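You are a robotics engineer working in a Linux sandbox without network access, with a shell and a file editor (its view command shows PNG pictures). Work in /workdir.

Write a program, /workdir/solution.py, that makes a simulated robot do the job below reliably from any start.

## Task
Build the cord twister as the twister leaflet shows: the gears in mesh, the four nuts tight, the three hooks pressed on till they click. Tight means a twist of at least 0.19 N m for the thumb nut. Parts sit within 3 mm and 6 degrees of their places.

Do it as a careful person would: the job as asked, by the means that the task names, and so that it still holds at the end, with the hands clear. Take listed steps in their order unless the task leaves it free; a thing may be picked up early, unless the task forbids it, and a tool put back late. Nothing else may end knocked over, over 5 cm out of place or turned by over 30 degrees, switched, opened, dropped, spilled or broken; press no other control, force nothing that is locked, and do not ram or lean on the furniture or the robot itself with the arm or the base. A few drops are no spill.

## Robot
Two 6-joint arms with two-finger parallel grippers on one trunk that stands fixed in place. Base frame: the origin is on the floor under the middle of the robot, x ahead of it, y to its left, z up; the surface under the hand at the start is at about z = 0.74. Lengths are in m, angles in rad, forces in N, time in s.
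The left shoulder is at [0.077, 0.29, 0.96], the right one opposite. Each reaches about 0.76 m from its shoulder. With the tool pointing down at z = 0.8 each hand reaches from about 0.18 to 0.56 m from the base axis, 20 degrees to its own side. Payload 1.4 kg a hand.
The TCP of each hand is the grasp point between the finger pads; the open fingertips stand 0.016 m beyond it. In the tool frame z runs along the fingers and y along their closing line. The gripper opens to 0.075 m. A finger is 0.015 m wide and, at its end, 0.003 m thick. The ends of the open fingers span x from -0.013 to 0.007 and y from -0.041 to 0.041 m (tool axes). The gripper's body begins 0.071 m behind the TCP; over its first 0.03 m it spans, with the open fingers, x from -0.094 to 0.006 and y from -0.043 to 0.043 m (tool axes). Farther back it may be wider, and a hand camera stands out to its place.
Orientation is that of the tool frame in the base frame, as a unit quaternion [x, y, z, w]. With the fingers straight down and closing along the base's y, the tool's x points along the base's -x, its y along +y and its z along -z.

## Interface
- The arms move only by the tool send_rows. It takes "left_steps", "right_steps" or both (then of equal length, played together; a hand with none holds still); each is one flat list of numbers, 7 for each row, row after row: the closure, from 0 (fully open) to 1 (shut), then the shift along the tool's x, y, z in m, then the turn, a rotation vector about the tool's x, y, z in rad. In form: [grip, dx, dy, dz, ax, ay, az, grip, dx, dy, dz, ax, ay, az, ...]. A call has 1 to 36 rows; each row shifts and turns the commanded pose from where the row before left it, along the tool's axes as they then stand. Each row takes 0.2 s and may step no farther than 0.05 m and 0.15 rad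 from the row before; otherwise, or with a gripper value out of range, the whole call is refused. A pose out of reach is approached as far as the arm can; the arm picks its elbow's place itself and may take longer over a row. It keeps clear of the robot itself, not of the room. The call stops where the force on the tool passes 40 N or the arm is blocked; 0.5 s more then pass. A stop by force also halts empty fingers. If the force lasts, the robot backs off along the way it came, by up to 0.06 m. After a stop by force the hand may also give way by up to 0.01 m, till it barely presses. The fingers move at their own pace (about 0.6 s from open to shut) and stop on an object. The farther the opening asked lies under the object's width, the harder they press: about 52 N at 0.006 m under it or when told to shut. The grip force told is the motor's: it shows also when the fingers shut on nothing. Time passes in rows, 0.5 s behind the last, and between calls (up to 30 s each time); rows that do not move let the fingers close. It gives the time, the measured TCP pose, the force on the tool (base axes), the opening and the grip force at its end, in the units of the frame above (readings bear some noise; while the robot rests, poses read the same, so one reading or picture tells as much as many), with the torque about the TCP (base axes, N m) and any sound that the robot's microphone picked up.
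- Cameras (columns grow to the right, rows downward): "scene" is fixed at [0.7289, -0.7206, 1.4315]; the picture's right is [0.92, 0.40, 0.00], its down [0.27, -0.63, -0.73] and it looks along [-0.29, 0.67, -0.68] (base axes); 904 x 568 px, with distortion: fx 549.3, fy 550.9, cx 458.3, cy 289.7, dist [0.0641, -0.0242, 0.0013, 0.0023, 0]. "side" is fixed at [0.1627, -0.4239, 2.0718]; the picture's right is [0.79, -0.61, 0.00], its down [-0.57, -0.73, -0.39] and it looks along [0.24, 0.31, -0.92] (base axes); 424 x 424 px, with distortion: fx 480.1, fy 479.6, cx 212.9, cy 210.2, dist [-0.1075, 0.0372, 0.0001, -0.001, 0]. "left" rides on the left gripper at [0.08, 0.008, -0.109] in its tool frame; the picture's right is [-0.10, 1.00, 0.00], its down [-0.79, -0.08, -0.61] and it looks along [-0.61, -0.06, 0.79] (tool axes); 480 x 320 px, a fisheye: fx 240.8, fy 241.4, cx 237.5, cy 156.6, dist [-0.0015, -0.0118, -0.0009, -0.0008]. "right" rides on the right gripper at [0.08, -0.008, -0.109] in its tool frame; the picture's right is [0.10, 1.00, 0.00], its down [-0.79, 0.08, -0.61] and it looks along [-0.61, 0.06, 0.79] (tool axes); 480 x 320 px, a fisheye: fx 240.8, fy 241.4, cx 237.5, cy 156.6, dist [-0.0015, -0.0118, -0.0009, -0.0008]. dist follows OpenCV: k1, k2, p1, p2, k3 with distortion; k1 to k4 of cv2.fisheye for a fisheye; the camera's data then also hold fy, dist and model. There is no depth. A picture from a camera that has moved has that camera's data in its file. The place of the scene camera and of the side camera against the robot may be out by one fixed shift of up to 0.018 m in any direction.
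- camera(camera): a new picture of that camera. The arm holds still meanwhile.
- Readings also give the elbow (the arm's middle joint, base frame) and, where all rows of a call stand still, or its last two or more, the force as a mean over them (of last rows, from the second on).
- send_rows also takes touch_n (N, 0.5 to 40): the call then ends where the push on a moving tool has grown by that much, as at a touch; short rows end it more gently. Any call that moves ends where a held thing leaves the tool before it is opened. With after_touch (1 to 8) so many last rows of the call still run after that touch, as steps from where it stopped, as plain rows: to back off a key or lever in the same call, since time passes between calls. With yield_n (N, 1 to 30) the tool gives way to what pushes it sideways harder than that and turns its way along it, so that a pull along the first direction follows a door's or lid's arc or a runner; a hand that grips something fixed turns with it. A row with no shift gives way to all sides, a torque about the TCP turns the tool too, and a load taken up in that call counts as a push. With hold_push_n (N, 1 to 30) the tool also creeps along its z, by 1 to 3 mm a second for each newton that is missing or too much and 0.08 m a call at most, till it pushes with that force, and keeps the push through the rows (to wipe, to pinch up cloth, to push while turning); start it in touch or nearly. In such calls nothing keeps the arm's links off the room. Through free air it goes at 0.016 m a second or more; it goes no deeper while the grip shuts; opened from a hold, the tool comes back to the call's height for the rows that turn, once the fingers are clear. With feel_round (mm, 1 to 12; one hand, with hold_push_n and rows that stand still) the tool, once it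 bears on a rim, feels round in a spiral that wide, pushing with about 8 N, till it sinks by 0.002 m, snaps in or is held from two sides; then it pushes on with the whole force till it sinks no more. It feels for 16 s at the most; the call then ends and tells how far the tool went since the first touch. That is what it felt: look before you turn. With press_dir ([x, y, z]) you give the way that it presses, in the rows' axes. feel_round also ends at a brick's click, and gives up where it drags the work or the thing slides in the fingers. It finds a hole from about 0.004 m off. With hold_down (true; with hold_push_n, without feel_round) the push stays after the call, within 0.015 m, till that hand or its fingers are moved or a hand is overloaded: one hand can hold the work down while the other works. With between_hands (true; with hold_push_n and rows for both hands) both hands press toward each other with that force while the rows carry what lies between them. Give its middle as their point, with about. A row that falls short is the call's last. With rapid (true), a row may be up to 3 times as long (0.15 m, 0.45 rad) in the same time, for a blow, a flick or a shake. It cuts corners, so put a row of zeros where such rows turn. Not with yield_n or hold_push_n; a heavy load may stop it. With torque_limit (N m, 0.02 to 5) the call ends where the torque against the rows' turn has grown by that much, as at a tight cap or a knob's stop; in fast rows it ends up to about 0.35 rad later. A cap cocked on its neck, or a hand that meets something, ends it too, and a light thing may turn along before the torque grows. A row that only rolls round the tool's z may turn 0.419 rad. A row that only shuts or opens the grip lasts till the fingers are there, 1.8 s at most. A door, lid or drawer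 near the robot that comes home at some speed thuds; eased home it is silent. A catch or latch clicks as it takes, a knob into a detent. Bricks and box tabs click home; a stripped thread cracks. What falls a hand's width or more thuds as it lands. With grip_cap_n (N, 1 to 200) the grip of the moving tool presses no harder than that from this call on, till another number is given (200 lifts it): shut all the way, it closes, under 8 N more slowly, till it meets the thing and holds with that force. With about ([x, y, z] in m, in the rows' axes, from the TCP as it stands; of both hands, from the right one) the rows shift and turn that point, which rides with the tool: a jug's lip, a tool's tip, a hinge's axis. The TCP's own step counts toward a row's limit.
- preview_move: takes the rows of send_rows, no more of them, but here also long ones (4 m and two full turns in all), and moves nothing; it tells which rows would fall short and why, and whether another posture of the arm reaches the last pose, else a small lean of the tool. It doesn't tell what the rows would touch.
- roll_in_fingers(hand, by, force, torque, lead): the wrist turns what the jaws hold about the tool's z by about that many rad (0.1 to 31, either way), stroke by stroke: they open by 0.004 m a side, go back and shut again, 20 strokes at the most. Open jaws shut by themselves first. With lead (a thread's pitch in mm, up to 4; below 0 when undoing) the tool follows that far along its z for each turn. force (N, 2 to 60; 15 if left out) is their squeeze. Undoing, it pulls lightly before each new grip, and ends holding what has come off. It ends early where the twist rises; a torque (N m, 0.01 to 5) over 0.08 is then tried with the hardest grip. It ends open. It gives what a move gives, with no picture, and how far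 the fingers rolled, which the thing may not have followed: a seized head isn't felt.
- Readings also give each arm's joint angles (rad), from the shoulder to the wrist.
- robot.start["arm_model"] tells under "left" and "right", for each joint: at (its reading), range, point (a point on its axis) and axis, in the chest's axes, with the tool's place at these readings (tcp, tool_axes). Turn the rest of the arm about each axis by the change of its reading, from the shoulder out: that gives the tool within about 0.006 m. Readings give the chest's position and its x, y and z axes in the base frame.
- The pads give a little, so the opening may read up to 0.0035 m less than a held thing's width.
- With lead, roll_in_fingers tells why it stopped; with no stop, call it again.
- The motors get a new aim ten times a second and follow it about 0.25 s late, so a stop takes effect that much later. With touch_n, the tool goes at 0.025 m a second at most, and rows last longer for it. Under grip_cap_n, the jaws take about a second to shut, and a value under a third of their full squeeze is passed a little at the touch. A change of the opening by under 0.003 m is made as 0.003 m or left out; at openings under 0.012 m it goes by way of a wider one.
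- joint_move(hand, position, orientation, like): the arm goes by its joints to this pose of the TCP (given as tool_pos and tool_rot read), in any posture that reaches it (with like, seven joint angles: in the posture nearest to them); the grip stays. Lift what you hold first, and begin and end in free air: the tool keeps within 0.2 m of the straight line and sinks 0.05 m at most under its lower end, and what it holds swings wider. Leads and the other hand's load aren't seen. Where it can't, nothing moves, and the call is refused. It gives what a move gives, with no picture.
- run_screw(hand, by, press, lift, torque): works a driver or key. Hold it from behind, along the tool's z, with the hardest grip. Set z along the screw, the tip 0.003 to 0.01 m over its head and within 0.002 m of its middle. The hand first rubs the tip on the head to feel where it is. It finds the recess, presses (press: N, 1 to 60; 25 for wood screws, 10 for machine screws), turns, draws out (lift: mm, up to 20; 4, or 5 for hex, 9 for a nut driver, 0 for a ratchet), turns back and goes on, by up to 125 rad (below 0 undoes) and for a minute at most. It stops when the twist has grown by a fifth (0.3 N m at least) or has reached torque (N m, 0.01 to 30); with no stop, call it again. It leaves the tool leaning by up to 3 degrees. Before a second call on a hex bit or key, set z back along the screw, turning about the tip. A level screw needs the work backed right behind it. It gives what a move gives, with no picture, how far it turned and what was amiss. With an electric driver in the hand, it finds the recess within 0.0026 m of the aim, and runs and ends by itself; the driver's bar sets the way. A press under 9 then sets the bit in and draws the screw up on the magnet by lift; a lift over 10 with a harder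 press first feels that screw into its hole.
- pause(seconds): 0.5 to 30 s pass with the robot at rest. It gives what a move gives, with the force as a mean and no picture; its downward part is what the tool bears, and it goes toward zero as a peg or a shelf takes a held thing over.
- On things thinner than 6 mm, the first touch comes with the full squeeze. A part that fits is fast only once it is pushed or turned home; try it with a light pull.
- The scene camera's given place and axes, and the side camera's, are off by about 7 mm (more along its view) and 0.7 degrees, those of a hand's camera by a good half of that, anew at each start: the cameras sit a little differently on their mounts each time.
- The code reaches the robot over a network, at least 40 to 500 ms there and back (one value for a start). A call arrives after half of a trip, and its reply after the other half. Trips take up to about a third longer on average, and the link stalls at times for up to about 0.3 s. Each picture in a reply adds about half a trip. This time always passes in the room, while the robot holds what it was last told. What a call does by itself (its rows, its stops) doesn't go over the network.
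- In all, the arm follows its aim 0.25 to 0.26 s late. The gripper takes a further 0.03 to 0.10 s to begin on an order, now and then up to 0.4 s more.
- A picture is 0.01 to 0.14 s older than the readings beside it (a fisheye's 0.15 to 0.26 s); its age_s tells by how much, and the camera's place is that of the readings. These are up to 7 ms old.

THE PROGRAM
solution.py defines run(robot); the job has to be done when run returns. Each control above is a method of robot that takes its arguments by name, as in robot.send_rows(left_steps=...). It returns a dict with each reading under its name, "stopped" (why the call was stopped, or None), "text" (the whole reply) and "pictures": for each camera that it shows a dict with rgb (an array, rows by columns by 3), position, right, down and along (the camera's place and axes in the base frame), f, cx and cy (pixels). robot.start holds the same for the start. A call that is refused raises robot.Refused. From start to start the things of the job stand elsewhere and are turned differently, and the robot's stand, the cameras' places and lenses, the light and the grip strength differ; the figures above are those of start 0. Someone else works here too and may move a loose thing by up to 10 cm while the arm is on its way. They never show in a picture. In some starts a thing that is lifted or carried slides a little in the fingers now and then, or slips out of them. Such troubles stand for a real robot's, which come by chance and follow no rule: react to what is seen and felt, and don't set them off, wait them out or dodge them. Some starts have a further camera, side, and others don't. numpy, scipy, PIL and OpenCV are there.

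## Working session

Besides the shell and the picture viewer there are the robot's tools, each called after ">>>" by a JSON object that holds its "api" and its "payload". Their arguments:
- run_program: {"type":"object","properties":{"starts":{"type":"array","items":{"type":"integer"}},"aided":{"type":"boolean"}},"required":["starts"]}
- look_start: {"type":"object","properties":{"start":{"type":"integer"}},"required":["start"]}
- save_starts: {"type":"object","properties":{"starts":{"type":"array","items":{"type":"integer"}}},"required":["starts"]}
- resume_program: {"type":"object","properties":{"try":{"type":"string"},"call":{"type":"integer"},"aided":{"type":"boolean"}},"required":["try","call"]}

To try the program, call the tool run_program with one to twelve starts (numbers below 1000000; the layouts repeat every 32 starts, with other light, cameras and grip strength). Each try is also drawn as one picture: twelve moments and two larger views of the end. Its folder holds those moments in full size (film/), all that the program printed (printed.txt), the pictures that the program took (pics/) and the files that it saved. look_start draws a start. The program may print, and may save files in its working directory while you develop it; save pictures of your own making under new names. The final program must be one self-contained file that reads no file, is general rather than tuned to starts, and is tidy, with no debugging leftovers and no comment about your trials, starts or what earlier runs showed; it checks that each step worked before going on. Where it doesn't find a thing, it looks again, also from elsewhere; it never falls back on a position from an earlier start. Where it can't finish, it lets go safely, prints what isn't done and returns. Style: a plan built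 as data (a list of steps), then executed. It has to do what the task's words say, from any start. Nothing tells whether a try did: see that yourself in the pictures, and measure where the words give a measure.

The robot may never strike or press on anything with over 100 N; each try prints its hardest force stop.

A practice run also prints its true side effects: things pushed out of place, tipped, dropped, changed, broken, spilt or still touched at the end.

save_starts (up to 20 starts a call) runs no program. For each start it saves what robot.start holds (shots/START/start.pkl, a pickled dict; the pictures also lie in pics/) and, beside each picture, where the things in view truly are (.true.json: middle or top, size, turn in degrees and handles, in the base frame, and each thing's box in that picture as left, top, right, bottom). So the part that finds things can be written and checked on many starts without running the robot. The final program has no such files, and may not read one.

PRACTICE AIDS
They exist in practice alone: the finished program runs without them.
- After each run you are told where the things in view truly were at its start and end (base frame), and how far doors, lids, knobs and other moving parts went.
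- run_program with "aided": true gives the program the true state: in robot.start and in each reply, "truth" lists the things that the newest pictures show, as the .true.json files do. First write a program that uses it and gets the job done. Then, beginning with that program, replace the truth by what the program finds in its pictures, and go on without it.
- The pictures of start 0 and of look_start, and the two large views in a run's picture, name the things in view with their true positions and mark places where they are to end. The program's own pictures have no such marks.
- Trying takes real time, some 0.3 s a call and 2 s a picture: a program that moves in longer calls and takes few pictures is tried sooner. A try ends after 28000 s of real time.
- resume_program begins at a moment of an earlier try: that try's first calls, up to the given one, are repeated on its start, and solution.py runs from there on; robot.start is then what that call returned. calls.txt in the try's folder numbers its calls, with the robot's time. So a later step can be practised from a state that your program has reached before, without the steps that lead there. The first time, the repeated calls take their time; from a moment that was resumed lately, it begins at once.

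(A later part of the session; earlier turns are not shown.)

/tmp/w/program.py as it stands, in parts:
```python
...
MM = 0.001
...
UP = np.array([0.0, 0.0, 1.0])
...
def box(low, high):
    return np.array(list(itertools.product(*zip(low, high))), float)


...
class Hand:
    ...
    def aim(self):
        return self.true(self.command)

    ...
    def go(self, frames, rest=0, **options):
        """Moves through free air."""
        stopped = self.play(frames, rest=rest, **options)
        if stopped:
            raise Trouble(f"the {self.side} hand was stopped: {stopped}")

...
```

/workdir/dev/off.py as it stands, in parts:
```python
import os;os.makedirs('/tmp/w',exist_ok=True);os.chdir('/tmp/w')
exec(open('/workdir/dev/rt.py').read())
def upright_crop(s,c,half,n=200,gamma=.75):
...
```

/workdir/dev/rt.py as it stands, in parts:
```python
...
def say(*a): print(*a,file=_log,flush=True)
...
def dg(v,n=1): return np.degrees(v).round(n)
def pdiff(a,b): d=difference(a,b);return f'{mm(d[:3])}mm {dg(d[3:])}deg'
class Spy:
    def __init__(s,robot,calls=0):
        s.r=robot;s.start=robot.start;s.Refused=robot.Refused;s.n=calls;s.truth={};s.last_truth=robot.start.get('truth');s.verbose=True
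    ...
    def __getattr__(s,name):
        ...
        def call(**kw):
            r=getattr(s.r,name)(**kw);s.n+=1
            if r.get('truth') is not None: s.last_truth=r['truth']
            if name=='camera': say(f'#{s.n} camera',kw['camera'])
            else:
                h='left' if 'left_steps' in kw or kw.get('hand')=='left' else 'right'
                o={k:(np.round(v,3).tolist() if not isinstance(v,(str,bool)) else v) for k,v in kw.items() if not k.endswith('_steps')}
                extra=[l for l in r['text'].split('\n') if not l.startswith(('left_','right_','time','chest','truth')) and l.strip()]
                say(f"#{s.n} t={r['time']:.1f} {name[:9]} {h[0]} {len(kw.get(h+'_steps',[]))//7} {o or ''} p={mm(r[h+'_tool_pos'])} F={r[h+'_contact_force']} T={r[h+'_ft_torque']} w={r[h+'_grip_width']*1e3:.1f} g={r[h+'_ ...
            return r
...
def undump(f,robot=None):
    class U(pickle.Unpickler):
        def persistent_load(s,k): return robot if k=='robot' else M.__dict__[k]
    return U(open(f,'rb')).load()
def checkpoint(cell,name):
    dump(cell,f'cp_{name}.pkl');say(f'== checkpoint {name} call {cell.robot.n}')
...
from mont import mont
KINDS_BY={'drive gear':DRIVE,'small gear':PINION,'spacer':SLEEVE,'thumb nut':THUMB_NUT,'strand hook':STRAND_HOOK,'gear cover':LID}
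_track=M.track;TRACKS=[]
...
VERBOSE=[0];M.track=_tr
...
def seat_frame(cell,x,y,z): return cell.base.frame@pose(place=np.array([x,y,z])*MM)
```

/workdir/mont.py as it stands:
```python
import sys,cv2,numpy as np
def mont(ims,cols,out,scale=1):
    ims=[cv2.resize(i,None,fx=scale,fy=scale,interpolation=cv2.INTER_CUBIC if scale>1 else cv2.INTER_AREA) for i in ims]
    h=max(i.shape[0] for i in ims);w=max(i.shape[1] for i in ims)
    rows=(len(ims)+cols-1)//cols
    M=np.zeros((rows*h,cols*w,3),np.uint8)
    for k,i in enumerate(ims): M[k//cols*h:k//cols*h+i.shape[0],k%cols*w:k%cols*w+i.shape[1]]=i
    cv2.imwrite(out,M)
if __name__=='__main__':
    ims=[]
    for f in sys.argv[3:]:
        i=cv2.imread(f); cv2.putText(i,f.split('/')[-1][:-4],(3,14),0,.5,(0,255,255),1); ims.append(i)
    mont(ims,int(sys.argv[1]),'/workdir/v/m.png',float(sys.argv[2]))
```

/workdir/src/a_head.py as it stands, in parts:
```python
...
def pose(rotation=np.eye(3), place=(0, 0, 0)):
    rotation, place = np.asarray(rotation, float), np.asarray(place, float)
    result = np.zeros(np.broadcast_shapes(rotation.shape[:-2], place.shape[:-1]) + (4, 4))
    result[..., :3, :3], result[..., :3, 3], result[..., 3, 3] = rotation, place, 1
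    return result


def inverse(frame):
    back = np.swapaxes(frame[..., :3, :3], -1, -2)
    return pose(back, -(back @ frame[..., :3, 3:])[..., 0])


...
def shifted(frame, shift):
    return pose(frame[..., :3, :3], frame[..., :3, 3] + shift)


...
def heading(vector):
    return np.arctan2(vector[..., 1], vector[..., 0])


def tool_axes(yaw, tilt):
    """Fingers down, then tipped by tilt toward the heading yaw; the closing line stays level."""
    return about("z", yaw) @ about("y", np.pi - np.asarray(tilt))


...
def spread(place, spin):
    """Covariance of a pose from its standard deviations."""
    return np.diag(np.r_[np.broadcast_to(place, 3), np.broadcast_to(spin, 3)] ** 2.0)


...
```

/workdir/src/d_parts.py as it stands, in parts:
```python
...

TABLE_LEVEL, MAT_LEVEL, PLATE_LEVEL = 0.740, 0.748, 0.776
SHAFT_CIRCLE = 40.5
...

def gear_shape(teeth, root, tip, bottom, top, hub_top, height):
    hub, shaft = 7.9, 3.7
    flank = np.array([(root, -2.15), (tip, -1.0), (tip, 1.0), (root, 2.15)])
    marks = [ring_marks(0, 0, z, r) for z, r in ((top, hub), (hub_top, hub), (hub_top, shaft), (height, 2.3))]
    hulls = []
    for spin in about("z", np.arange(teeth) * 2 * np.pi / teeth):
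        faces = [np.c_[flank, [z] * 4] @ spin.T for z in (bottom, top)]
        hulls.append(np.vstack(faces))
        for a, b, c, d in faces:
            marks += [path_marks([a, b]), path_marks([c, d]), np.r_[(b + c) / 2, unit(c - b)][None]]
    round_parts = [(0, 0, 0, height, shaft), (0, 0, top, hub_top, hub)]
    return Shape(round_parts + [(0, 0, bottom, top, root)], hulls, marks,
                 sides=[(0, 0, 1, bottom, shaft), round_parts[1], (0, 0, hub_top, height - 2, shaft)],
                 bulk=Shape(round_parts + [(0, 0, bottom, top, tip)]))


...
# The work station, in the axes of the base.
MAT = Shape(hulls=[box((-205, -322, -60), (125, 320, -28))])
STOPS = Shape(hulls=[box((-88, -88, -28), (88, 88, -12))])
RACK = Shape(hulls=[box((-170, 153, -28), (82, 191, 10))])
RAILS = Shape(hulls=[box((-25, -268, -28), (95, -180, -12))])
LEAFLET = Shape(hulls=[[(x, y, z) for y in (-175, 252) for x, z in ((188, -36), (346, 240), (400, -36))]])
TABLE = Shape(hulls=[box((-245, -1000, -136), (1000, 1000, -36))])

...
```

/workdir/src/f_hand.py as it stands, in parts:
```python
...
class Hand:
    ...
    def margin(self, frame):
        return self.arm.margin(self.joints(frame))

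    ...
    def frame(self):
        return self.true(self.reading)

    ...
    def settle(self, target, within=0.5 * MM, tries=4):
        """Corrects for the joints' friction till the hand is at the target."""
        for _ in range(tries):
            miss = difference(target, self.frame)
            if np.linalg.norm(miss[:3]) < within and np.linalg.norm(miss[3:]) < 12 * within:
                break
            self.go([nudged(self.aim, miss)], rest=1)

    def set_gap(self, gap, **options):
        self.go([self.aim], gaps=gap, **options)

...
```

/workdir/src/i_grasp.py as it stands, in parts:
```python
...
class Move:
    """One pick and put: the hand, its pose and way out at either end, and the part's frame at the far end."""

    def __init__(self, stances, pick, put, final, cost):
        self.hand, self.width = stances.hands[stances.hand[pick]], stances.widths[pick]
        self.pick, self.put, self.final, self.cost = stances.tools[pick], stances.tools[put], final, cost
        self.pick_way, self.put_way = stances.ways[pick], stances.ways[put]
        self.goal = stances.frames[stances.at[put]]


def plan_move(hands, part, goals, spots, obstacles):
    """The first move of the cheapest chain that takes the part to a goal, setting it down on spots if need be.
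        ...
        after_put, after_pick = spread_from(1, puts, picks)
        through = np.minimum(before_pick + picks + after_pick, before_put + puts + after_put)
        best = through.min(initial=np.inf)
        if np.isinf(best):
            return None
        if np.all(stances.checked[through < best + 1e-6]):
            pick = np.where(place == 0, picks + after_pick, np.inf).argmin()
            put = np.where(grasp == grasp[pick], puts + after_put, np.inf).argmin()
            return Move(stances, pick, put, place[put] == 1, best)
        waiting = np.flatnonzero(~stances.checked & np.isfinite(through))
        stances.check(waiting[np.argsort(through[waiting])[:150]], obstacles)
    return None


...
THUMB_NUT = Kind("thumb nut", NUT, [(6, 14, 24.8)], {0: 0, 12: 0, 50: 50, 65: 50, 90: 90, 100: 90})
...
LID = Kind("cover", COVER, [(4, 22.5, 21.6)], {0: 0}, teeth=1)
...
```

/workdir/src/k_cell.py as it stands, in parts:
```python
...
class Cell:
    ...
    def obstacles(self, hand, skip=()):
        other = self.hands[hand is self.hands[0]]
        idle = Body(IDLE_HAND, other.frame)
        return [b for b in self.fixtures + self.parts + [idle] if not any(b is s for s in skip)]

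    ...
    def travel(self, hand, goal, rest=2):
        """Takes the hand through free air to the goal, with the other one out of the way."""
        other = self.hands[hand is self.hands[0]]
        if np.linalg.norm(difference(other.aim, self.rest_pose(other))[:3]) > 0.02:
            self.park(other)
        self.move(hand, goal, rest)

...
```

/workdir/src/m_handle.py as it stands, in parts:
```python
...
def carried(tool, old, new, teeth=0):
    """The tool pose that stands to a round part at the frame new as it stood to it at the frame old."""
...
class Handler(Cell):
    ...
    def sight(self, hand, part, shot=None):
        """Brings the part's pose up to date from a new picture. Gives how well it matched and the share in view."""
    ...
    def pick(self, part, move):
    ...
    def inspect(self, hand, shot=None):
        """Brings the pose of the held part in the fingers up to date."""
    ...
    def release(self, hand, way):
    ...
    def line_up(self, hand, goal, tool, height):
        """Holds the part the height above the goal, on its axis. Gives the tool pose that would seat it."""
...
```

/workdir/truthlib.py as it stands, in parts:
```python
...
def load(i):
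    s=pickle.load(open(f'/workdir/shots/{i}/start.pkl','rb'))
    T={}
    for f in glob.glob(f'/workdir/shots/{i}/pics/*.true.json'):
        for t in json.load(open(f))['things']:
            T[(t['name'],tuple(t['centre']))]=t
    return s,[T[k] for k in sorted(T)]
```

```bash
cd /workdir; python3 - <<'E'
import re
p='src/d_parts.py';s=open(p).read()
s=s.replace("0.740, 0.748, 0.776","0.740, 0.748, 0.778")
s=s.replace("box((-205, -322, -60), (125, 320, -28))","box((-205, -322, -60), (125, 320, -30))")
s=s.replace("box((-88, -88, -28), (88, 88, -12))","box((-88, -88, -30), (88, 88, -13))")
s=s.replace("box((-170, 153, -28), (82, 191, 10))","box((-170, 153, -30), (82, 191, 9))")
s=s.replace("box((-25, -268, -28), (95, -180, -12))","box((-25, -268, -30), (95, -180, -14))")
s=s.replace("(1000, 1000, -36))","(1000, 1000, -38))")
s=s.replace("\n\n\n\ndef gear_shape","\n\n\ndef gear_shape")
open(p,'w').write(s)
p='src/i_grasp.py';s=open(p).read()
s=s.replace("def __init__(self, stances, pick, put, final, cost):","def __init__(self, part, stances, pick, put, final, cost):")
s=s.replace("self.goal = stances.frames[stances.at[put]]","self.goal = self.put @ inverse(self.pick) @ part.frame")
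s=s.replace("return Move(stances, pick","return Move(part, stances, pick")
open(p,'w').write(s)
E
cat > solution.py <<'E'
exec(open('/workdir/dev/rt.py').read())
def descend(hand,seat,heights,tag=''):
    for h in heights:
        tgt=shifted(seat,h*MM*UP);d=tgt[2,3]-hand.aim[2,3]
        hand.go([shifted(hand.aim,d*UP)],rest=2,stride=.004)
        say('   ',tag,'h',h,'at',pdiff(hand.frame,seat))
def truth(cell,name,near):
    cell.robot.camera(camera='scene')
    T=[t for t in cell.robot.last_truth if t['name']==name] if isinstance(cell.robot.last_truth,list) else [t for t in cell.robot.last_truth['things'] if t['name']==name]
    t=min(T,key=lambda t:np.linalg.norm(np.array(t['centre'])-near));say('      TRUE',t['centre'],t['yaw'],t['tilt'])
def put(cell,k,g,mouth,hs):
    G=seat_frame(cell,*g)
    p=min((p for p in cell.parts if p.kind is k and not p.fitted),key=lambda p:np.linalg.norm(p.middle-G[:3,3])+(k is THUMB_NUT)*(1-p.frame[2,2]))
    m=plan_move(cell.hands,p,[(G,0)],[],lambda h:cell.obstacles(h,[p]));hand=m.hand
    say('=====',k.name,hand.side,m.cost,'width',m.width,'tilt',dg(np.arctan2(-m.pick[2,0],-m.pick[2,2])))
    cell.pick(p,m)
    tool=carried(m.put,m.put@hand.load.frame,m.goal,k.teeth*p.meshes)
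    cell.travel(hand,shifted(tool,(mouth+12)*MM*UP),rest=3)
    seat=cell.line_up(hand,m.goal,tool,(mouth+8)*MM)
    descend(hand,seat,hs)
    cell.inspect(hand)
    return p,m,hand,seat,G
def run(robot):
    robot=Spy(robot,325);cell=undump('/workdir/runs/009_start5/cp_s7.pkl',robot);VERBOSE[0]=2
    p,m,hand,seat,G=put(cell,LID,(0,0,35.5),18.8,[20,15,10,5,0,-3])
    cell.release(hand,m.put_way);p.fitted=True;cell.sight(hand,p);say('   result',pdiff(p.frame,G));truth(cell,'gear cover',G[:3,3])
    checkpoint(cell,'cover')
    p,m,hand,seat,G=put(cell,THUMB_NUT,(-58,-58,39.5),14.8,[17,14,12,10,8,6,4])
    truth(cell,'thumb nut',G[:3,3])
    cell.release(hand,m.put_way);p.fitted=True;cell.sight(hand,p);say('   result',pdiff(p.frame,G));truth(cell,'thumb nut',G[:3,3])
    checkpoint(cell,'nut')
E
cat runs/009_start5/calls.txt | sed -n 322,330p | cut -c1-200
```

```text
322 493.7 s camera
323 495.3 s send_rows
324 497.6 s send_rows
325 497.9 s camera
326 502.1 s send_rows
327 502.4 s camera
328 504.9 s send_rows
329 506.1 s send_rows
330 506.4 s camera
```

>>> {"api": "resume_program", "payload": {"try": "009_start5", "call": 325, "aided": true}}

```text
start 5: the program ran to its end; ended at 581 s after 57 calls; force stops 0; side effects: none; picture: runs/010_start5/film.png
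truly, at the start (base frame, m): drive gear middle [0.539, 0.395, 0.783], turned 103.0 degrees; small gear middle [0.415, 0.29, 0.8], turned -90.0 degrees; small gear middle [0.355, 0.29, 0.8], turned -90.0 degrees; small gear middle [0.295, 0.29, 0.8], turned -90.0 degrees; spacer middle [0.373, -0.033, 0.766], turned 15.0 degrees; spacer middle [0.323, -0.025, 0.766], turned -96.0 degrees; spacer middle [0.312, -0.184, 0.766], turned 34.0 degrees; spacer middle [0.307, -0.138, 0.766], turned 159.0 degrees; gear cover middle [0.472, -0.107, 0.775], turned -90.0 degrees; thumb nut middle [0.322, 0.023, 0.755], turned -70.0 degrees; thumb nut middle [0.229, 0.132, 0.751], turned 63.0 degrees; thumb nut middle [0.341, -0.265, 0.747], turned 42.0 degrees; thumb nut middle [0.396, -0.224, 0.747], turned -178.0 degrees; strand hook middle [0.257, 0.218, 0.756], turned 117.0 degrees; strand hook middle [0.284, 0.355, 0.756], turned -38.0 degrees; strand hook middle [0.274, 0.396, 0.756], turned 25.0 degrees
truly, at the end (base frame, m): drive gear middle [0.44, 0.115, 0.791], turned 91.0 degrees; small gear middle [0.481, 0.115, 0.805], turned -112.0 degrees; small gear middle [0.42, 0.15, 0.805], turned -113.0 degrees; small gear middle [0.42, 0.08, 0.805], turned -123.0 degrees; spacer middle [0.498, 0.173, 0.796], turned 39.0 degrees; spacer middle [0.498, 0.057, 0.796], turned -71.0 degrees; spacer middle [0.381, 0.057, 0.796], turned -11.0 degrees; spacer middle [0.381, 0.173, 0.796], turned -160.0 degrees; gear cover middle [0.441, 0.116, 0.825], turned -90.0 degrees; thumb nut middle [0.382, 0.057, 0.831], turned -54.0 degrees; thumb nut middle [0.229, 0.132, 0.751], turned 62.0 degrees; thumb nut middle [0.341, -0.265, 0.747], turned 42.0 degrees; thumb nut middle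 [0.396, -0.224, 0.747], turned -178.0 degrees; strand hook middle [0.257, 0.218, 0.756], turned 117.0 degrees; strand hook middle [0.284, 0.355, 0.756], turned -38.0 degrees; strand hook middle [0.274, 0.396, 0.756], turned 25.0 degrees
```

```bash
cd /workdir; grep -v "send_rows . 2 " runs/010_start5/log.txt | cut -c1-170 | awk '/h 20 /{f=1} f'
```

```text
     h 20 at [ 0.4 -1.1 18.1]mm [-0.  -0.1 -0.1]deg
#338 t=520.4 send_rows r 4  p=[434.8 121.8 855.6] F=[0.5, 0.1, -2.1] T=[0.0, 0.05, 0.02] w=20.6 g=53.7 right joints allow a turn about the tool's z of: [1.745, -2.443]
     h 15 at [ 0.3 -0.9 13.5]mm [-0.  -0.1 -0.1]deg
#339 t=522.1 send_rows r 4  p=[434.7 121.9 850.7] F=[0.3, 1.0, -2.0] T=[-0.01, -0.01, 0.03] w=20.6 g=54.3 right joints allow a turn about the tool's z of: [1.745, -2.443]
     h 10 at [ 0.2 -0.8  8.6]mm [-0.  -0.1 -0.1]deg
#340 t=523.7 send_rows r 4  p=[434.6 122.  846.3] F=[-0.2, -0.2, -0.3] T=[-0.01, -0.01, -0.03] w=20.6 g=54.6 right joints allow a turn about the tool's z of: [1.745, -2.4
     h 5 at [ 0.1 -0.8  4.2]mm [-0.  -0.1 -0.1]deg
#341 t=525.4 send_rows r 4  p=[435.1 121.8 843.4] F=[-3.0, -2.5, 1.6] T=[-0.01, -0.08, -0.08] w=20.4 g=54.6 right joints allow a turn about the tool's z of: [1.745, -2.44
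     h 0 at [ 0.6 -1.   1.2]mm [ 0.2 -0.1 -0.2]deg
#342 t=526.8 send_rows r 3  p=[434.8 122.  842.9] F=[-2.3, -2.0, 3.4] T=[-0.01, -0.16, -0.11] w=20.4 g=53.6 right joints allow a turn about the tool's z of: [1.745, -2.44
     h -3 at [ 0.3 -0.8  0.7]mm [ 0.3 -0.2 -0.3]deg
#343 camera right
    track5 COVER sc 0.75 sh 0.64 moved [0.  0.  0.1]mm [-0.1  0.1 -0.3]deg sd [0.1 0.1 0.2] at [ 6.9  0.2 23.2]
#345 t=531.2 send_rows r 7  p=[436.4 124.  873.6] F=[2.5, 1.6, -0.2] T=[0.03, 0.04, 0.01] w=31.6 g=0.0 right joints allow a turn about the tool's z of: [1.745, -2.443]
#346 camera right
    track6 COVER sc 0.74 sh 0.75 moved [-0.3  0.8  1.1]mm [ 0.2 -0.2  0.1]deg sd [0.2 0.1 0.2] at [444.3 110.9 813.5]
   result [0.2 0.5 2. ]mm [ 0.4 -0.3  0.1]deg
#347 camera scene
      TRUE [0.441, 0.116, 0.825] -90.0 0
== checkpoint cover call 347
===== thumb nut right 0.6514214465116925 width 0.024800000000000003 tilt 5.0
#348 t=536.8 send_rows r 12  p=[314.8  36.8 810. ] F=[0.7, -0.4, 1.6] T=[-0.01, 0.01, 0.0] w=34.4 g=0.1 right joints allow a turn about the tool's z of: [1.745, -2.443]
#349 camera right
    track7 NUT sc 0.60 sh 1.00 moved [-1.6 -4.5 -1. ]mm [ 0. -0.  0.]deg sd [0.7 0.5 1.3] at [320.4  18.4 747. ]
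#350 t=539.7 send_rows r 7  p=[314.   32.4 773.5] F=[-0.5, -0.1, -0.3] T=[-0.02, 0.01, 0.05] w=34.4 g=0.1 right joints allow a turn about the tool's z of: [1.745, -2.443]
#354 camera right
    track8 NUT sc 0.39 sh 1.00 moved [0.4 0.  0.1]mm [0.  0.1 0. ]deg sd [0.7 0.5 1. ] at [320.8  18.4 747.1]
#356 t=546.9 send_rows r 3  p=[313.5  31.7 772.1] F=[0.1, -0.2, -0.3] T=[0.0, 0.06, -0.01] w=23.2 g=53.8 right joints allow a turn about the tool's z of: [1.745, -2.443]
#357 t=549.1 send_rows r 7  p=[314.3  31.7 806.1] F=[-0.1, 0.9, -1.0] T=[-0.02, 0.03, -0.01] w=23.2 g=54.1 right joints allow a turn about the tool's z of: [1.745, -2.443
#358 camera right
    track9 NUT sc 0.65 sh 0.61 moved [-0.4 -0.  -0.2]mm [-0.5  0.3 -5. ]deg sd [0.5 0.2 0.7] at [ 0.3 -0.  21.2]
#359 t=552.6 send_rows r 10  p=[376.6  66.9 867.3] F=[-1.0, -1.2, -0.3] T=[-0.01, 0.0, 0.02] w=23.2 g=53.5 right joints allow a turn about the tool's z of: [2.094, -2.094
#360 camera right
    track10 NUT sc 0.48 sh 0.64 moved [0.  0.  0.3]mm [0.5 0.4 6. ]deg sd [0.5 0.2 0.7] at [ 0.3 -0.  21.5]
    track11 BASE sc 0.53 sh 0.32 moved [-0.9 -1.1 -1.3]mm [ 0.1 -0.1  0. ]deg sd [0.3 0.4 0.8] at [443.2 109.4 774.7]
#365 camera right
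    track12 NUT sc 0.52 sh 0.64 moved [-0.1  0.   0.2]mm [-0.   0.5 -0.7]deg sd [0.5 0.2 0.7] at [ 0.2 -0.  21.7]
    track13 BASE sc 0.53 sh 0.32 moved [-1.7 -0.3 -0.9]mm [ 0.1 -0.1  0. ]deg sd [0.3 0.4 0.8] at [442.4 110.2 775.1]
#370 t=565.9 send_rows r 4  p=[374.4  64.2 856.9] F=[1.7, 1.5, 0.4] T=[0.01, 0.04, -0.01] w=23.2 g=53.8 right joints allow a turn about the tool's z of: [2.094, -2.094]
     h 17 at [-1.  -0.7 17.3]mm [-0.  -0.1 -0.4]deg
#371 t=567.4 send_rows r 3  p=[374.6  63.6 854.3] F=[0.7, 2.0, 0.6] T=[-0.02, -0.01, -0.04] w=23.2 g=54.2 right joints allow a turn about the tool's z of: [2.094, -2.094]
     h 14 at [-0.9 -1.4 14.7]mm [ 0.  -0.2 -0.4]deg
#372 t=568.8 send_rows r 3  p=[374.5  63.8 853.5] F=[-0.1, 0.1, 1.0] T=[-0.03, 0.03, -0.02] w=23.2 g=54.0 right joints allow a turn about the tool's z of: [2.094, -2.094]
     h 12 at [-1.  -1.2 13.9]mm [ 0.  -0.2 -0.4]deg
#373 t=570.3 send_rows r 3  p=[374.6  64.1 852.1] F=[0.3, 0.8, -0.1] T=[-0.01, -0.01, 0.01] w=23.2 g=54.0 right joints allow a turn about the tool's z of: [2.094, -2.094]
     h 10 at [-0.9 -0.9 12.5]mm [ 0.  -0.2 -0.4]deg
#374 t=571.7 send_rows r 3  p=[375.1  63.4 848.6] F=[0.5, 0.0, -0.5] T=[-0.05, 0.01, 0.05] w=23.2 g=53.9 right joints allow a turn about the tool's z of: [2.094, -2.094]
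     h 8 at [-0.4 -1.6  9. ]mm [-0.  -0.5 -0.4]deg
#375 t=573.1 send_rows r 3  p=[375.1  63.3 848.2] F=[-0.7, 0.6, 1.9] T=[-0.13, -0.05, 0.01] w=23.2 g=53.8 right joints allow a turn about the tool's z of: [2.094, -2.094]
     h 6 at [-0.4 -1.7  8.6]mm [-0.1 -0.4 -0.4]deg
#376 t=574.5 send_rows r 3  p=[375.2  63.3 847.7] F=[2.1, 2.3, 6.3] T=[-0.11, -0.04, 0.04] w=23.2 g=53.8 right joints allow a turn about the tool's z of: [2.094, -2.094]
     h 4 at [-0.3 -1.7  8.1]mm [-0.1 -0.4 -0.4]deg
#377 camera right
    track14 NUT sc 0.48 sh 0.64 moved [0.  0.  0.3]mm [-0.   0.3 -0.3]deg sd [0.5 0.2 0.7] at [ 0.2 -0.  22. ]
#378 camera scene
      TRUE [0.382, 0.057, 0.831] -54.0 0
#380 t=579.3 send_rows r 7  p=[375.1  64.6 880.4] F=[-0.8, -1.6, -1.0] T=[0.01, -0.04, -0.01] w=35.2 g=0.1 right joints allow a turn about the tool's z of: [2.094, -2.094
#381 camera right
    track15 NUT sc 0.54 sh 1.00 moved [ 1.   1.7 -1.8]mm [-1.7  0.9 -0. ]deg sd [0.8 1.  1.6] at [384.3  52.9 820.3]
   result [-0.9 -0.4  4.8]mm [ -1.9  -0.3 -50.5]deg
#382 camera scene
      TRUE [0.382, 0.057, 0.831] -54.0 0
== checkpoint nut call 382
```

View /workdir/runs/010_start5/film.png

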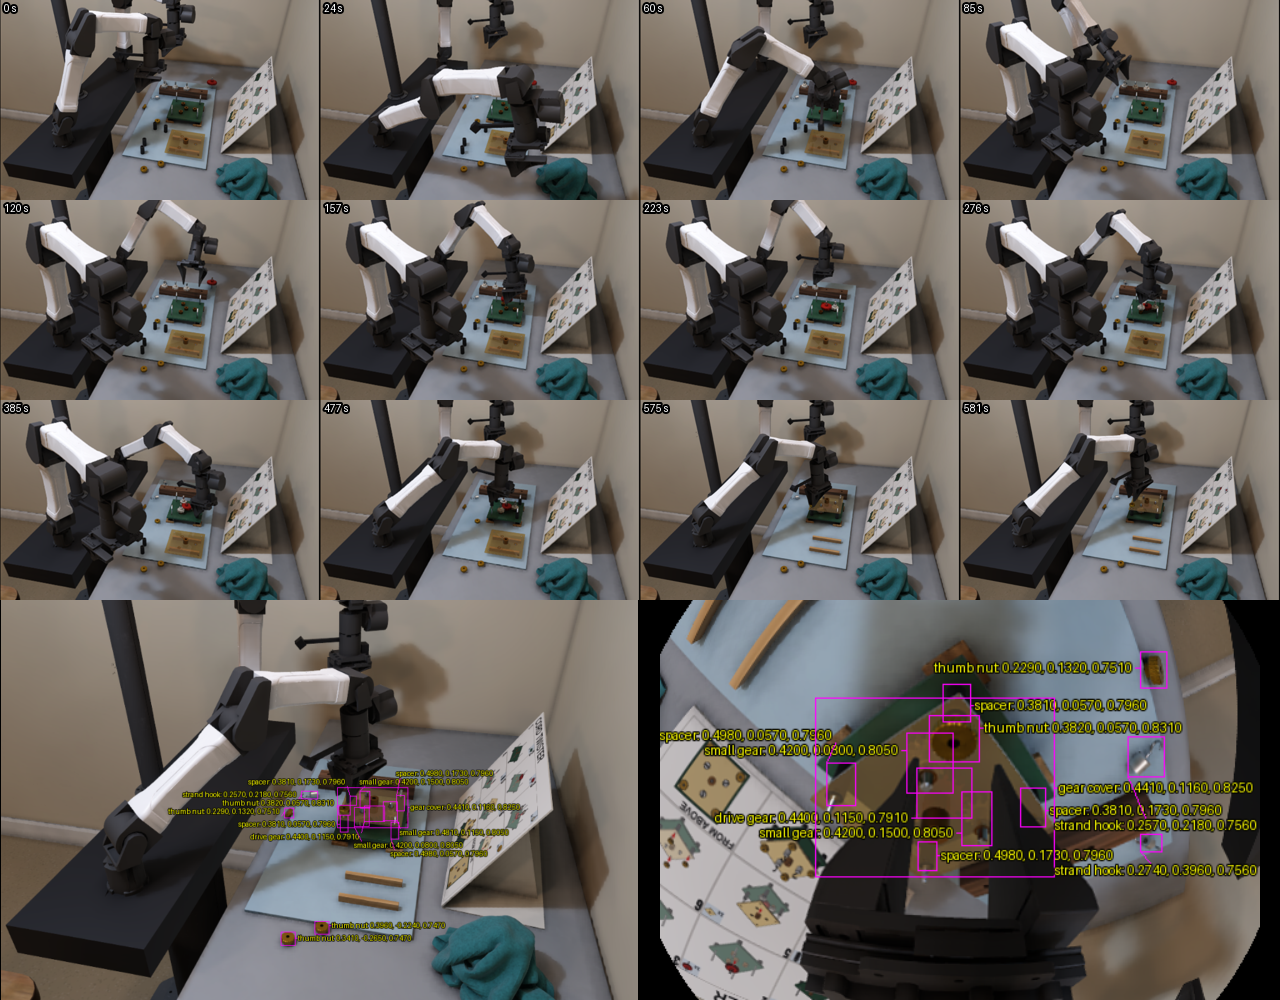

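```bash
cd /workdir; sed -i "s/if not l.startswith(('left_','right_','time','chest','truth')) and l.strip()/if not l.startswith(('left_','right_','time','chest','truth')) and l.strip() and 'joints allow' not in l/" dev/rt.py
python3 - <<'E'
s=open('/workdir/solution.py').read()
head=s[:s.index('def run(robot)')]
open('/workdir/dev/x1.py','w').write(head.split('\n',1)[1])
open('/workdir/solution.py','w').write('''exec(open('/workdir/dev/rt.py').read());exec(open('/workdir/dev/x1.py').read())
def run(robot):
    robot=Spy(robot,382);cell=undump('/workdir/runs/010_start5/cp_nut.pkl',robot);VERBOSE[0]=2
    hand=cell.hands[1];p=cell.parts[-1];c=p.frame[:3,3].copy();c[2]=.822;say(c)
    def tool(yaw,z): return pose(tool_axes(yaw,0),c+[0,0,z+.010+.011])
    y0=heading(c-hand.arm.root)
    hand.go([tool(y0,.02)],rest=2);hand.go([tool(y0,.01),tool(y0,.005),tool(y0,0)],rest=2);hand.settle(tool(y0,0))
    z=0
    for k in range(14):
        hand.go([tool(y0+a,z) for a in np.linspace(0,1.2,4)],rest=1,twist=.41)
        hand.set_gap(0,rest=1)
        for a in (.4,-.4,-1.2): hand.go([tool(y0+a,z-.002)],rest=2)
        hand.set_gap(.034,rest=1);say('z',hand.frame[2,3])
        z=max(z-.0005,-.0065)
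        hand.go([tool(y0,z)],twist=.41)
        truth(cell,'thumb nut',c)
''')
E
```

```text
(no output)
```

>>> {"api": "resume_program", "payload": {"try": "010_start5", "call": 382, "aided": true}}

```text
start 5: the program crashed; ended at 631 s after 29 calls; force stops 1, the hardest at 40 N; side effects: none; picture: runs/011_start5/film.png
truly, at the start (base frame, m): drive gear middle [0.539, 0.395, 0.783], turned 103.0 degrees; small gear middle [0.415, 0.29, 0.8], turned -90.0 degrees; small gear middle [0.355, 0.29, 0.8], turned -90.0 degrees; small gear middle [0.295, 0.29, 0.8], turned -90.0 degrees; spacer middle [0.373, -0.033, 0.766], turned 15.0 degrees; spacer middle [0.323, -0.025, 0.766], turned -96.0 degrees; spacer middle [0.312, -0.184, 0.766], turned 34.0 degrees; spacer middle [0.307, -0.138, 0.766], turned 159.0 degrees; gear cover middle [0.472, -0.107, 0.775], turned -90.0 degrees; thumb nut middle [0.322, 0.023, 0.755], turned -70.0 degrees; thumb nut middle [0.229, 0.132, 0.751], turned 63.0 degrees; thumb nut middle [0.341, -0.265, 0.747], turned 42.0 degrees; thumb nut middle [0.396, -0.224, 0.747], turned -178.0 degrees; strand hook middle [0.257, 0.218, 0.756], turned 117.0 degrees; strand hook middle [0.284, 0.355, 0.756], turned -38.0 degrees; strand hook middle [0.274, 0.396, 0.756], turned 25.0 degrees
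truly, at the end (base frame, m): drive gear middle [0.44, 0.115, 0.791], turned 91.0 degrees; small gear middle [0.481, 0.115, 0.805], turned -112.0 degrees; small gear middle [0.42, 0.15, 0.805], turned -113.0 degrees; small gear middle [0.42, 0.08, 0.805], turned -123.0 degrees; spacer middle [0.497, 0.173, 0.796], turned 39.0 degrees; spacer middle [0.498, 0.057, 0.796], turned -71.0 degrees; spacer middle [0.381, 0.057, 0.796], turned -11.0 degrees; spacer middle [0.381, 0.173, 0.796], turned -160.0 degrees; gear cover middle [0.441, 0.115, 0.825], turned -90.0 degrees; thumb nut middle [0.382, 0.057, 0.831], turned 179.0 degrees; thumb nut middle [0.228, 0.132, 0.751], turned 61.0 degrees; thumb nut middle [0.341, -0.265, 0.747], turned 42.0 degrees; thumb nut middle [0.396, -0.224, 0.747], turned -178.0 degrees; strand hook middle [0.257, 0.217, 0.756], turned 117.0 degrees; strand hook middle [0.284, 0.355, 0.756], turned -38.0 degrees; strand hook middle [0.274, 0.396, 0.756], turned 25.0 degrees
Traceback (most recent call last):
  File "solution.py", line 15, in run
    hand.go([tool(y0,z)],twist=.41)
    ~~~~~~~^^^^^^^^^^^^^^^^^^^^^^^^
  File "/workdir/runs/011_start5/program.py", line 652, in go
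    raise Trouble(f"the {self.side} hand was stopped: {stopped}")
prog.Trouble: the right hand was stopped: stopped in row 3 (right hand): the force on the tool passed its limit at 40 N (the readings are from after the stop); the commanded pose is now the measured one
```

```bash
cd /workdir; cut -c1-170 runs/011_start5/log.txt
```

```text
[0.3843 0.0529 0.822 ]
#383 t=582.4 send_rows r 3  p=[393.8  85.  867.2] F=[-1.8, -1.8, -1.0] T=[0.28, -0.23, 0.01] w=35.2 g=0.2 
#384 t=584.2 send_rows r 5  p=[386.2  76.6 844.2] F=[1.1, 0.8, -1.2] T=[0.12, -0.11, 0.03] w=35.2 g=0.0 
#385 t=585.5 send_rows r 2  p=[375.9  64.4 846.7] F=[-3.5, -3.0, -0.5] T=[0.15, -0.13, 0.01] w=35.2 g=0.1 
#386 t=586.7 send_rows r 2  p=[389.3  79.3 844.2] F=[-1.6, -1.9, -1.0] T=[0.27, -0.25, -0.02] w=35.2 g=0.0 
#387 t=588.0 send_rows r 2  p=[378.   66.2 843.9] F=[0.4, -0.2, -1.2] T=[0.28, -0.25, 0.01] w=35.2 g=0.1 
#388 t=589.2 send_rows r 2  p=[375.1  64.1 843.5] F=[1.7, 1.7, -1.3] T=[0.24, -0.2, 0.02] w=35.2 g=0.1 
#389 t=591.1 send_rows r 5  p=[374.6  64.6 843.7] F=[3.4, 4.5, 0.8] T=[-0.03, 0.04, 0.0] w=35.2 g=0.2 
#390 t=592.5 send_rows r 2  p=[371.5  68.  854.5] F=[-2.0, 4.6, 15.9] T=[-0.09, 0.03, -0.04] w=0.0 g=40.8 
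#391 t=594.9 send_rows r 8  p=[377.3  69.2 854.6] F=[0.3, 2.7, 15.3] T=[-0.07, 0.05, 0.0] w=0.0 g=40.5 
#392 t=597.4 send_rows r 8  p=[380.2  70.7 855.8] F=[1.3, 0.8, 14.0] T=[-0.05, 0.0, -0.02] w=0.0 g=41.1 
#393 t=599.8 send_rows r 8  p=[381.5  67.  856.5] F=[3.4, -0.9, 14.3] T=[-0.07, -0.03, 0.02] w=0.0 g=40.9 
#394 t=601.2 send_rows r 2  p=[385.7  78.4 858.3] F=[1.5, 0.1, 12.5] T=[-0.21, 0.04, 0.03] w=33.6 g=0.1 
z 0.8521020297891461
#395 t=602.9 send_rows r 3  p=[373.4  80.5 860.2] F=[-2.4, 3.4, 20.1] T=[-0.21, -0.19, 0.06] w=33.6 g=0.0 
#396 camera scene
      TRUE [0.382, 0.057, 0.831] -127.0 0
#397 t=605.2 send_rows r 5  p=[374.7  65.6 845.3] F=[1.6, 2.4, -0.5] T=[-0.01, -0.01, -0.01] w=34.0 g=0.0 
#398 t=606.6 send_rows r 2  p=[371.9  67.6 854.1] F=[-1.8, 3.2, 14.5] T=[-0.08, 0.03, 0.0] w=0.0 g=41.3 
#399 t=609.0 send_rows r 8  p=[377.4  68.6 854.2] F=[0.8, 3.0, 16.4] T=[-0.05, 0.05, -0.03] w=0.0 g=41.8 
#400 t=611.5 send_rows r 8  p=[379.5  69.9 855.4] F=[3.4, 1.3, 16.8] T=[-0.07, 0.02, 0.0] w=0.0 g=41.5 
#401 t=613.9 send_rows r 8  p=[379.5  66.5 856.5] F=[0.4, -2.4, 12.5] T=[-0.04, 0.01, -0.02] w=0.0 g=41.7 
#402 t=615.4 send_rows r 2  p=[384.4  78.4 858.4] F=[2.9, 1.5, 13.2] T=[-0.22, 0.04, 0.03] w=33.6 g=0.0 
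z 0.852231845037399
#403 t=616.8 send_rows r 3  p=[376.8  84.8 868.9] F=[-2.4, 4.9, 32.4] T=[-0.54, -0.26, 0.05] w=33.4 g=0.1 
#404 camera scene
      TRUE [0.382, 0.057, 0.831] -88.0 0
#405 t=619.3 send_rows r 5  p=[376.4  66.5 846.6] F=[2.2, 2.0, -0.3] T=[0.02, 0.02, -0.04] w=34.0 g=0.2 
#406 t=620.7 send_rows r 2  p=[371.9  67.7 854. ] F=[-2.5, 2.9, 14.8] T=[-0.06, 0.04, -0.01] w=0.0 g=41.0 
#407 t=623.2 send_rows r 8  p=[378.2  71.9 854. ] F=[-2.6, 1.1, 16.8] T=[-0.08, -0.01, -0.01] w=0.0 g=41.6 
#408 t=625.6 send_rows r 8  p=[382.8  71.5 855.2] F=[0.1, -0.4, 14.8] T=[-0.05, 0.06, 0.01] w=0.0 g=41.9 
#409 t=628.0 send_rows r 8  p=[381.9  68.  856.3] F=[4.1, -0.4, 14.9] T=[-0.12, 0.01, 0.06] w=0.0 g=41.6 
#410 t=629.5 send_rows r 2  p=[380.1  79.1 857.7] F=[1.0, 2.1, 14.6] T=[-0.26, 0.1, 0.03] w=33.6 g=0.0 
z 0.8515424292729797
#411 t=631.2 send_rows r 3  p=[376.4  89.2 872.2] F=[-4.0, -3.6, 4.7] T=[0.08, -0.21, -0.02] w=34.0 g=0.1 stops so far: 1, the hardest at 40 N | stopped in row 3 (right h
```

```bash
cd /workdir; cat > solution.py <<'E'
exec(open('/workdir/dev/rt.py').read());exec(open('/workdir/dev/x1.py').read())
def run(robot):
    robot=Spy(robot,382);cell=undump('/workdir/runs/010_start5/cp_nut.pkl',robot);VERBOSE[0]=2
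    hand=cell.hands[0];p=cell.parts[-1];p.frame=seat_frame(cell,-58,-58,46);p.doubt=spread(.001,.005);p.seen_from=None
    def tool(yaw,z):
        A=tool_axes(yaw,.1);return pose(A,p.frame[:3,3]+[0,0,z+.010]-A@[0,0,.009])
    y0=heading(p.frame[:3,3]-hand.arm.root)
    say([hand.margin(tool(y0+a,0)).round(2) for a in np.linspace(-2,2,9)])
    hand.gap=.035;cell.travel(hand,tool(y0,.03),rest=3);cell.sight(hand,p)
    hand.go([tool(y0,.02),tool(y0,.01),tool(y0,.005),tool(y0,0)],rest=2);cell.sight(hand,p)
    z=0
    for k in range(16):
        hand.go([tool(y0+a,z) for a in np.linspace(0,1.2,10)],rest=1)
        hand.set_gap(0,rest=1)
        for a in (1.2,.4,-.4): hand.go([tool(y0+a-b,z-.002) for b in np.linspace(0,.8,7)[1:]],rest=2)
        hand.set_gap(.034,rest=1)
        hand.go([tool(y0+a,z) for a in np.linspace(-1.2,0,10)],rest=1)
        truth(cell,'thumb nut',p.middle)
        t=min([t for t in robot.last_truth if t['name']=='thumb nut'],key=lambda t:np.linalg.norm(np.array(t['centre'])-p.middle));z=t['centre'][2]-.831
E
```

```text
(no output)
```

>>> {"api": "resume_program", "payload": {"try": "010_start5", "call": 382, "aided": true}}

```text
start 5: the program ran to its end; ended at 860 s after 133 calls; force stops 0; side effects: none; picture: runs/012_start5/film.png
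truly, at the start (base frame, m): drive gear middle [0.539, 0.395, 0.783], turned 103.0 degrees; small gear middle [0.415, 0.29, 0.8], turned -90.0 degrees; small gear middle [0.355, 0.29, 0.8], turned -90.0 degrees; small gear middle [0.295, 0.29, 0.8], turned -90.0 degrees; spacer middle [0.373, -0.033, 0.766], turned 15.0 degrees; spacer middle [0.323, -0.025, 0.766], turned -96.0 degrees; spacer middle [0.312, -0.184, 0.766], turned 34.0 degrees; spacer middle [0.307, -0.138, 0.766], turned 159.0 degrees; gear cover middle [0.472, -0.107, 0.775], turned -90.0 degrees; thumb nut middle [0.322, 0.023, 0.755], turned -70.0 degrees; thumb nut middle [0.229, 0.132, 0.751], turned 63.0 degrees; thumb nut middle [0.341, -0.265, 0.747], turned 42.0 degrees; thumb nut middle [0.396, -0.224, 0.747], turned -178.0 degrees; strand hook middle [0.257, 0.218, 0.756], turned 117.0 degrees; strand hook middle [0.284, 0.355, 0.756], turned -38.0 degrees; strand hook middle [0.274, 0.396, 0.756], turned 25.0 degrees
truly, at the end (base frame, m): drive gear middle [0.44, 0.115, 0.791], turned 91.0 degrees; small gear middle [0.48, 0.115, 0.805], turned -112.0 degrees; small gear middle [0.419, 0.15, 0.805], turned -114.0 degrees; small gear middle [0.419, 0.08, 0.805], turned -123.0 degrees; spacer middle [0.498, 0.173, 0.796], turned 39.0 degrees; spacer middle [0.497, 0.057, 0.796], turned -71.0 degrees; spacer middle [0.381, 0.058, 0.796], turned -8.0 degrees; spacer middle [0.382, 0.174, 0.796], turned -161.0 degrees; gear cover middle [0.439, 0.116, 0.825], turned -91.0 degrees; thumb nut middle [0.381, 0.057, 0.825], turned -82.0 degrees; thumb nut middle [0.228, 0.133, 0.751], turned 61.0 degrees; thumb nut middle [0.341, -0.265, 0.747], turned 42.0 degrees; thumb nut middle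 [0.396, -0.224, 0.747], turned -178.0 degrees; strand hook middle [0.257, 0.218, 0.756], turned 117.0 degrees; strand hook middle [0.284, 0.355, 0.756], turned -38.0 degrees; strand hook middle [0.274, 0.397, 0.756], turned 25.0 degrees
```

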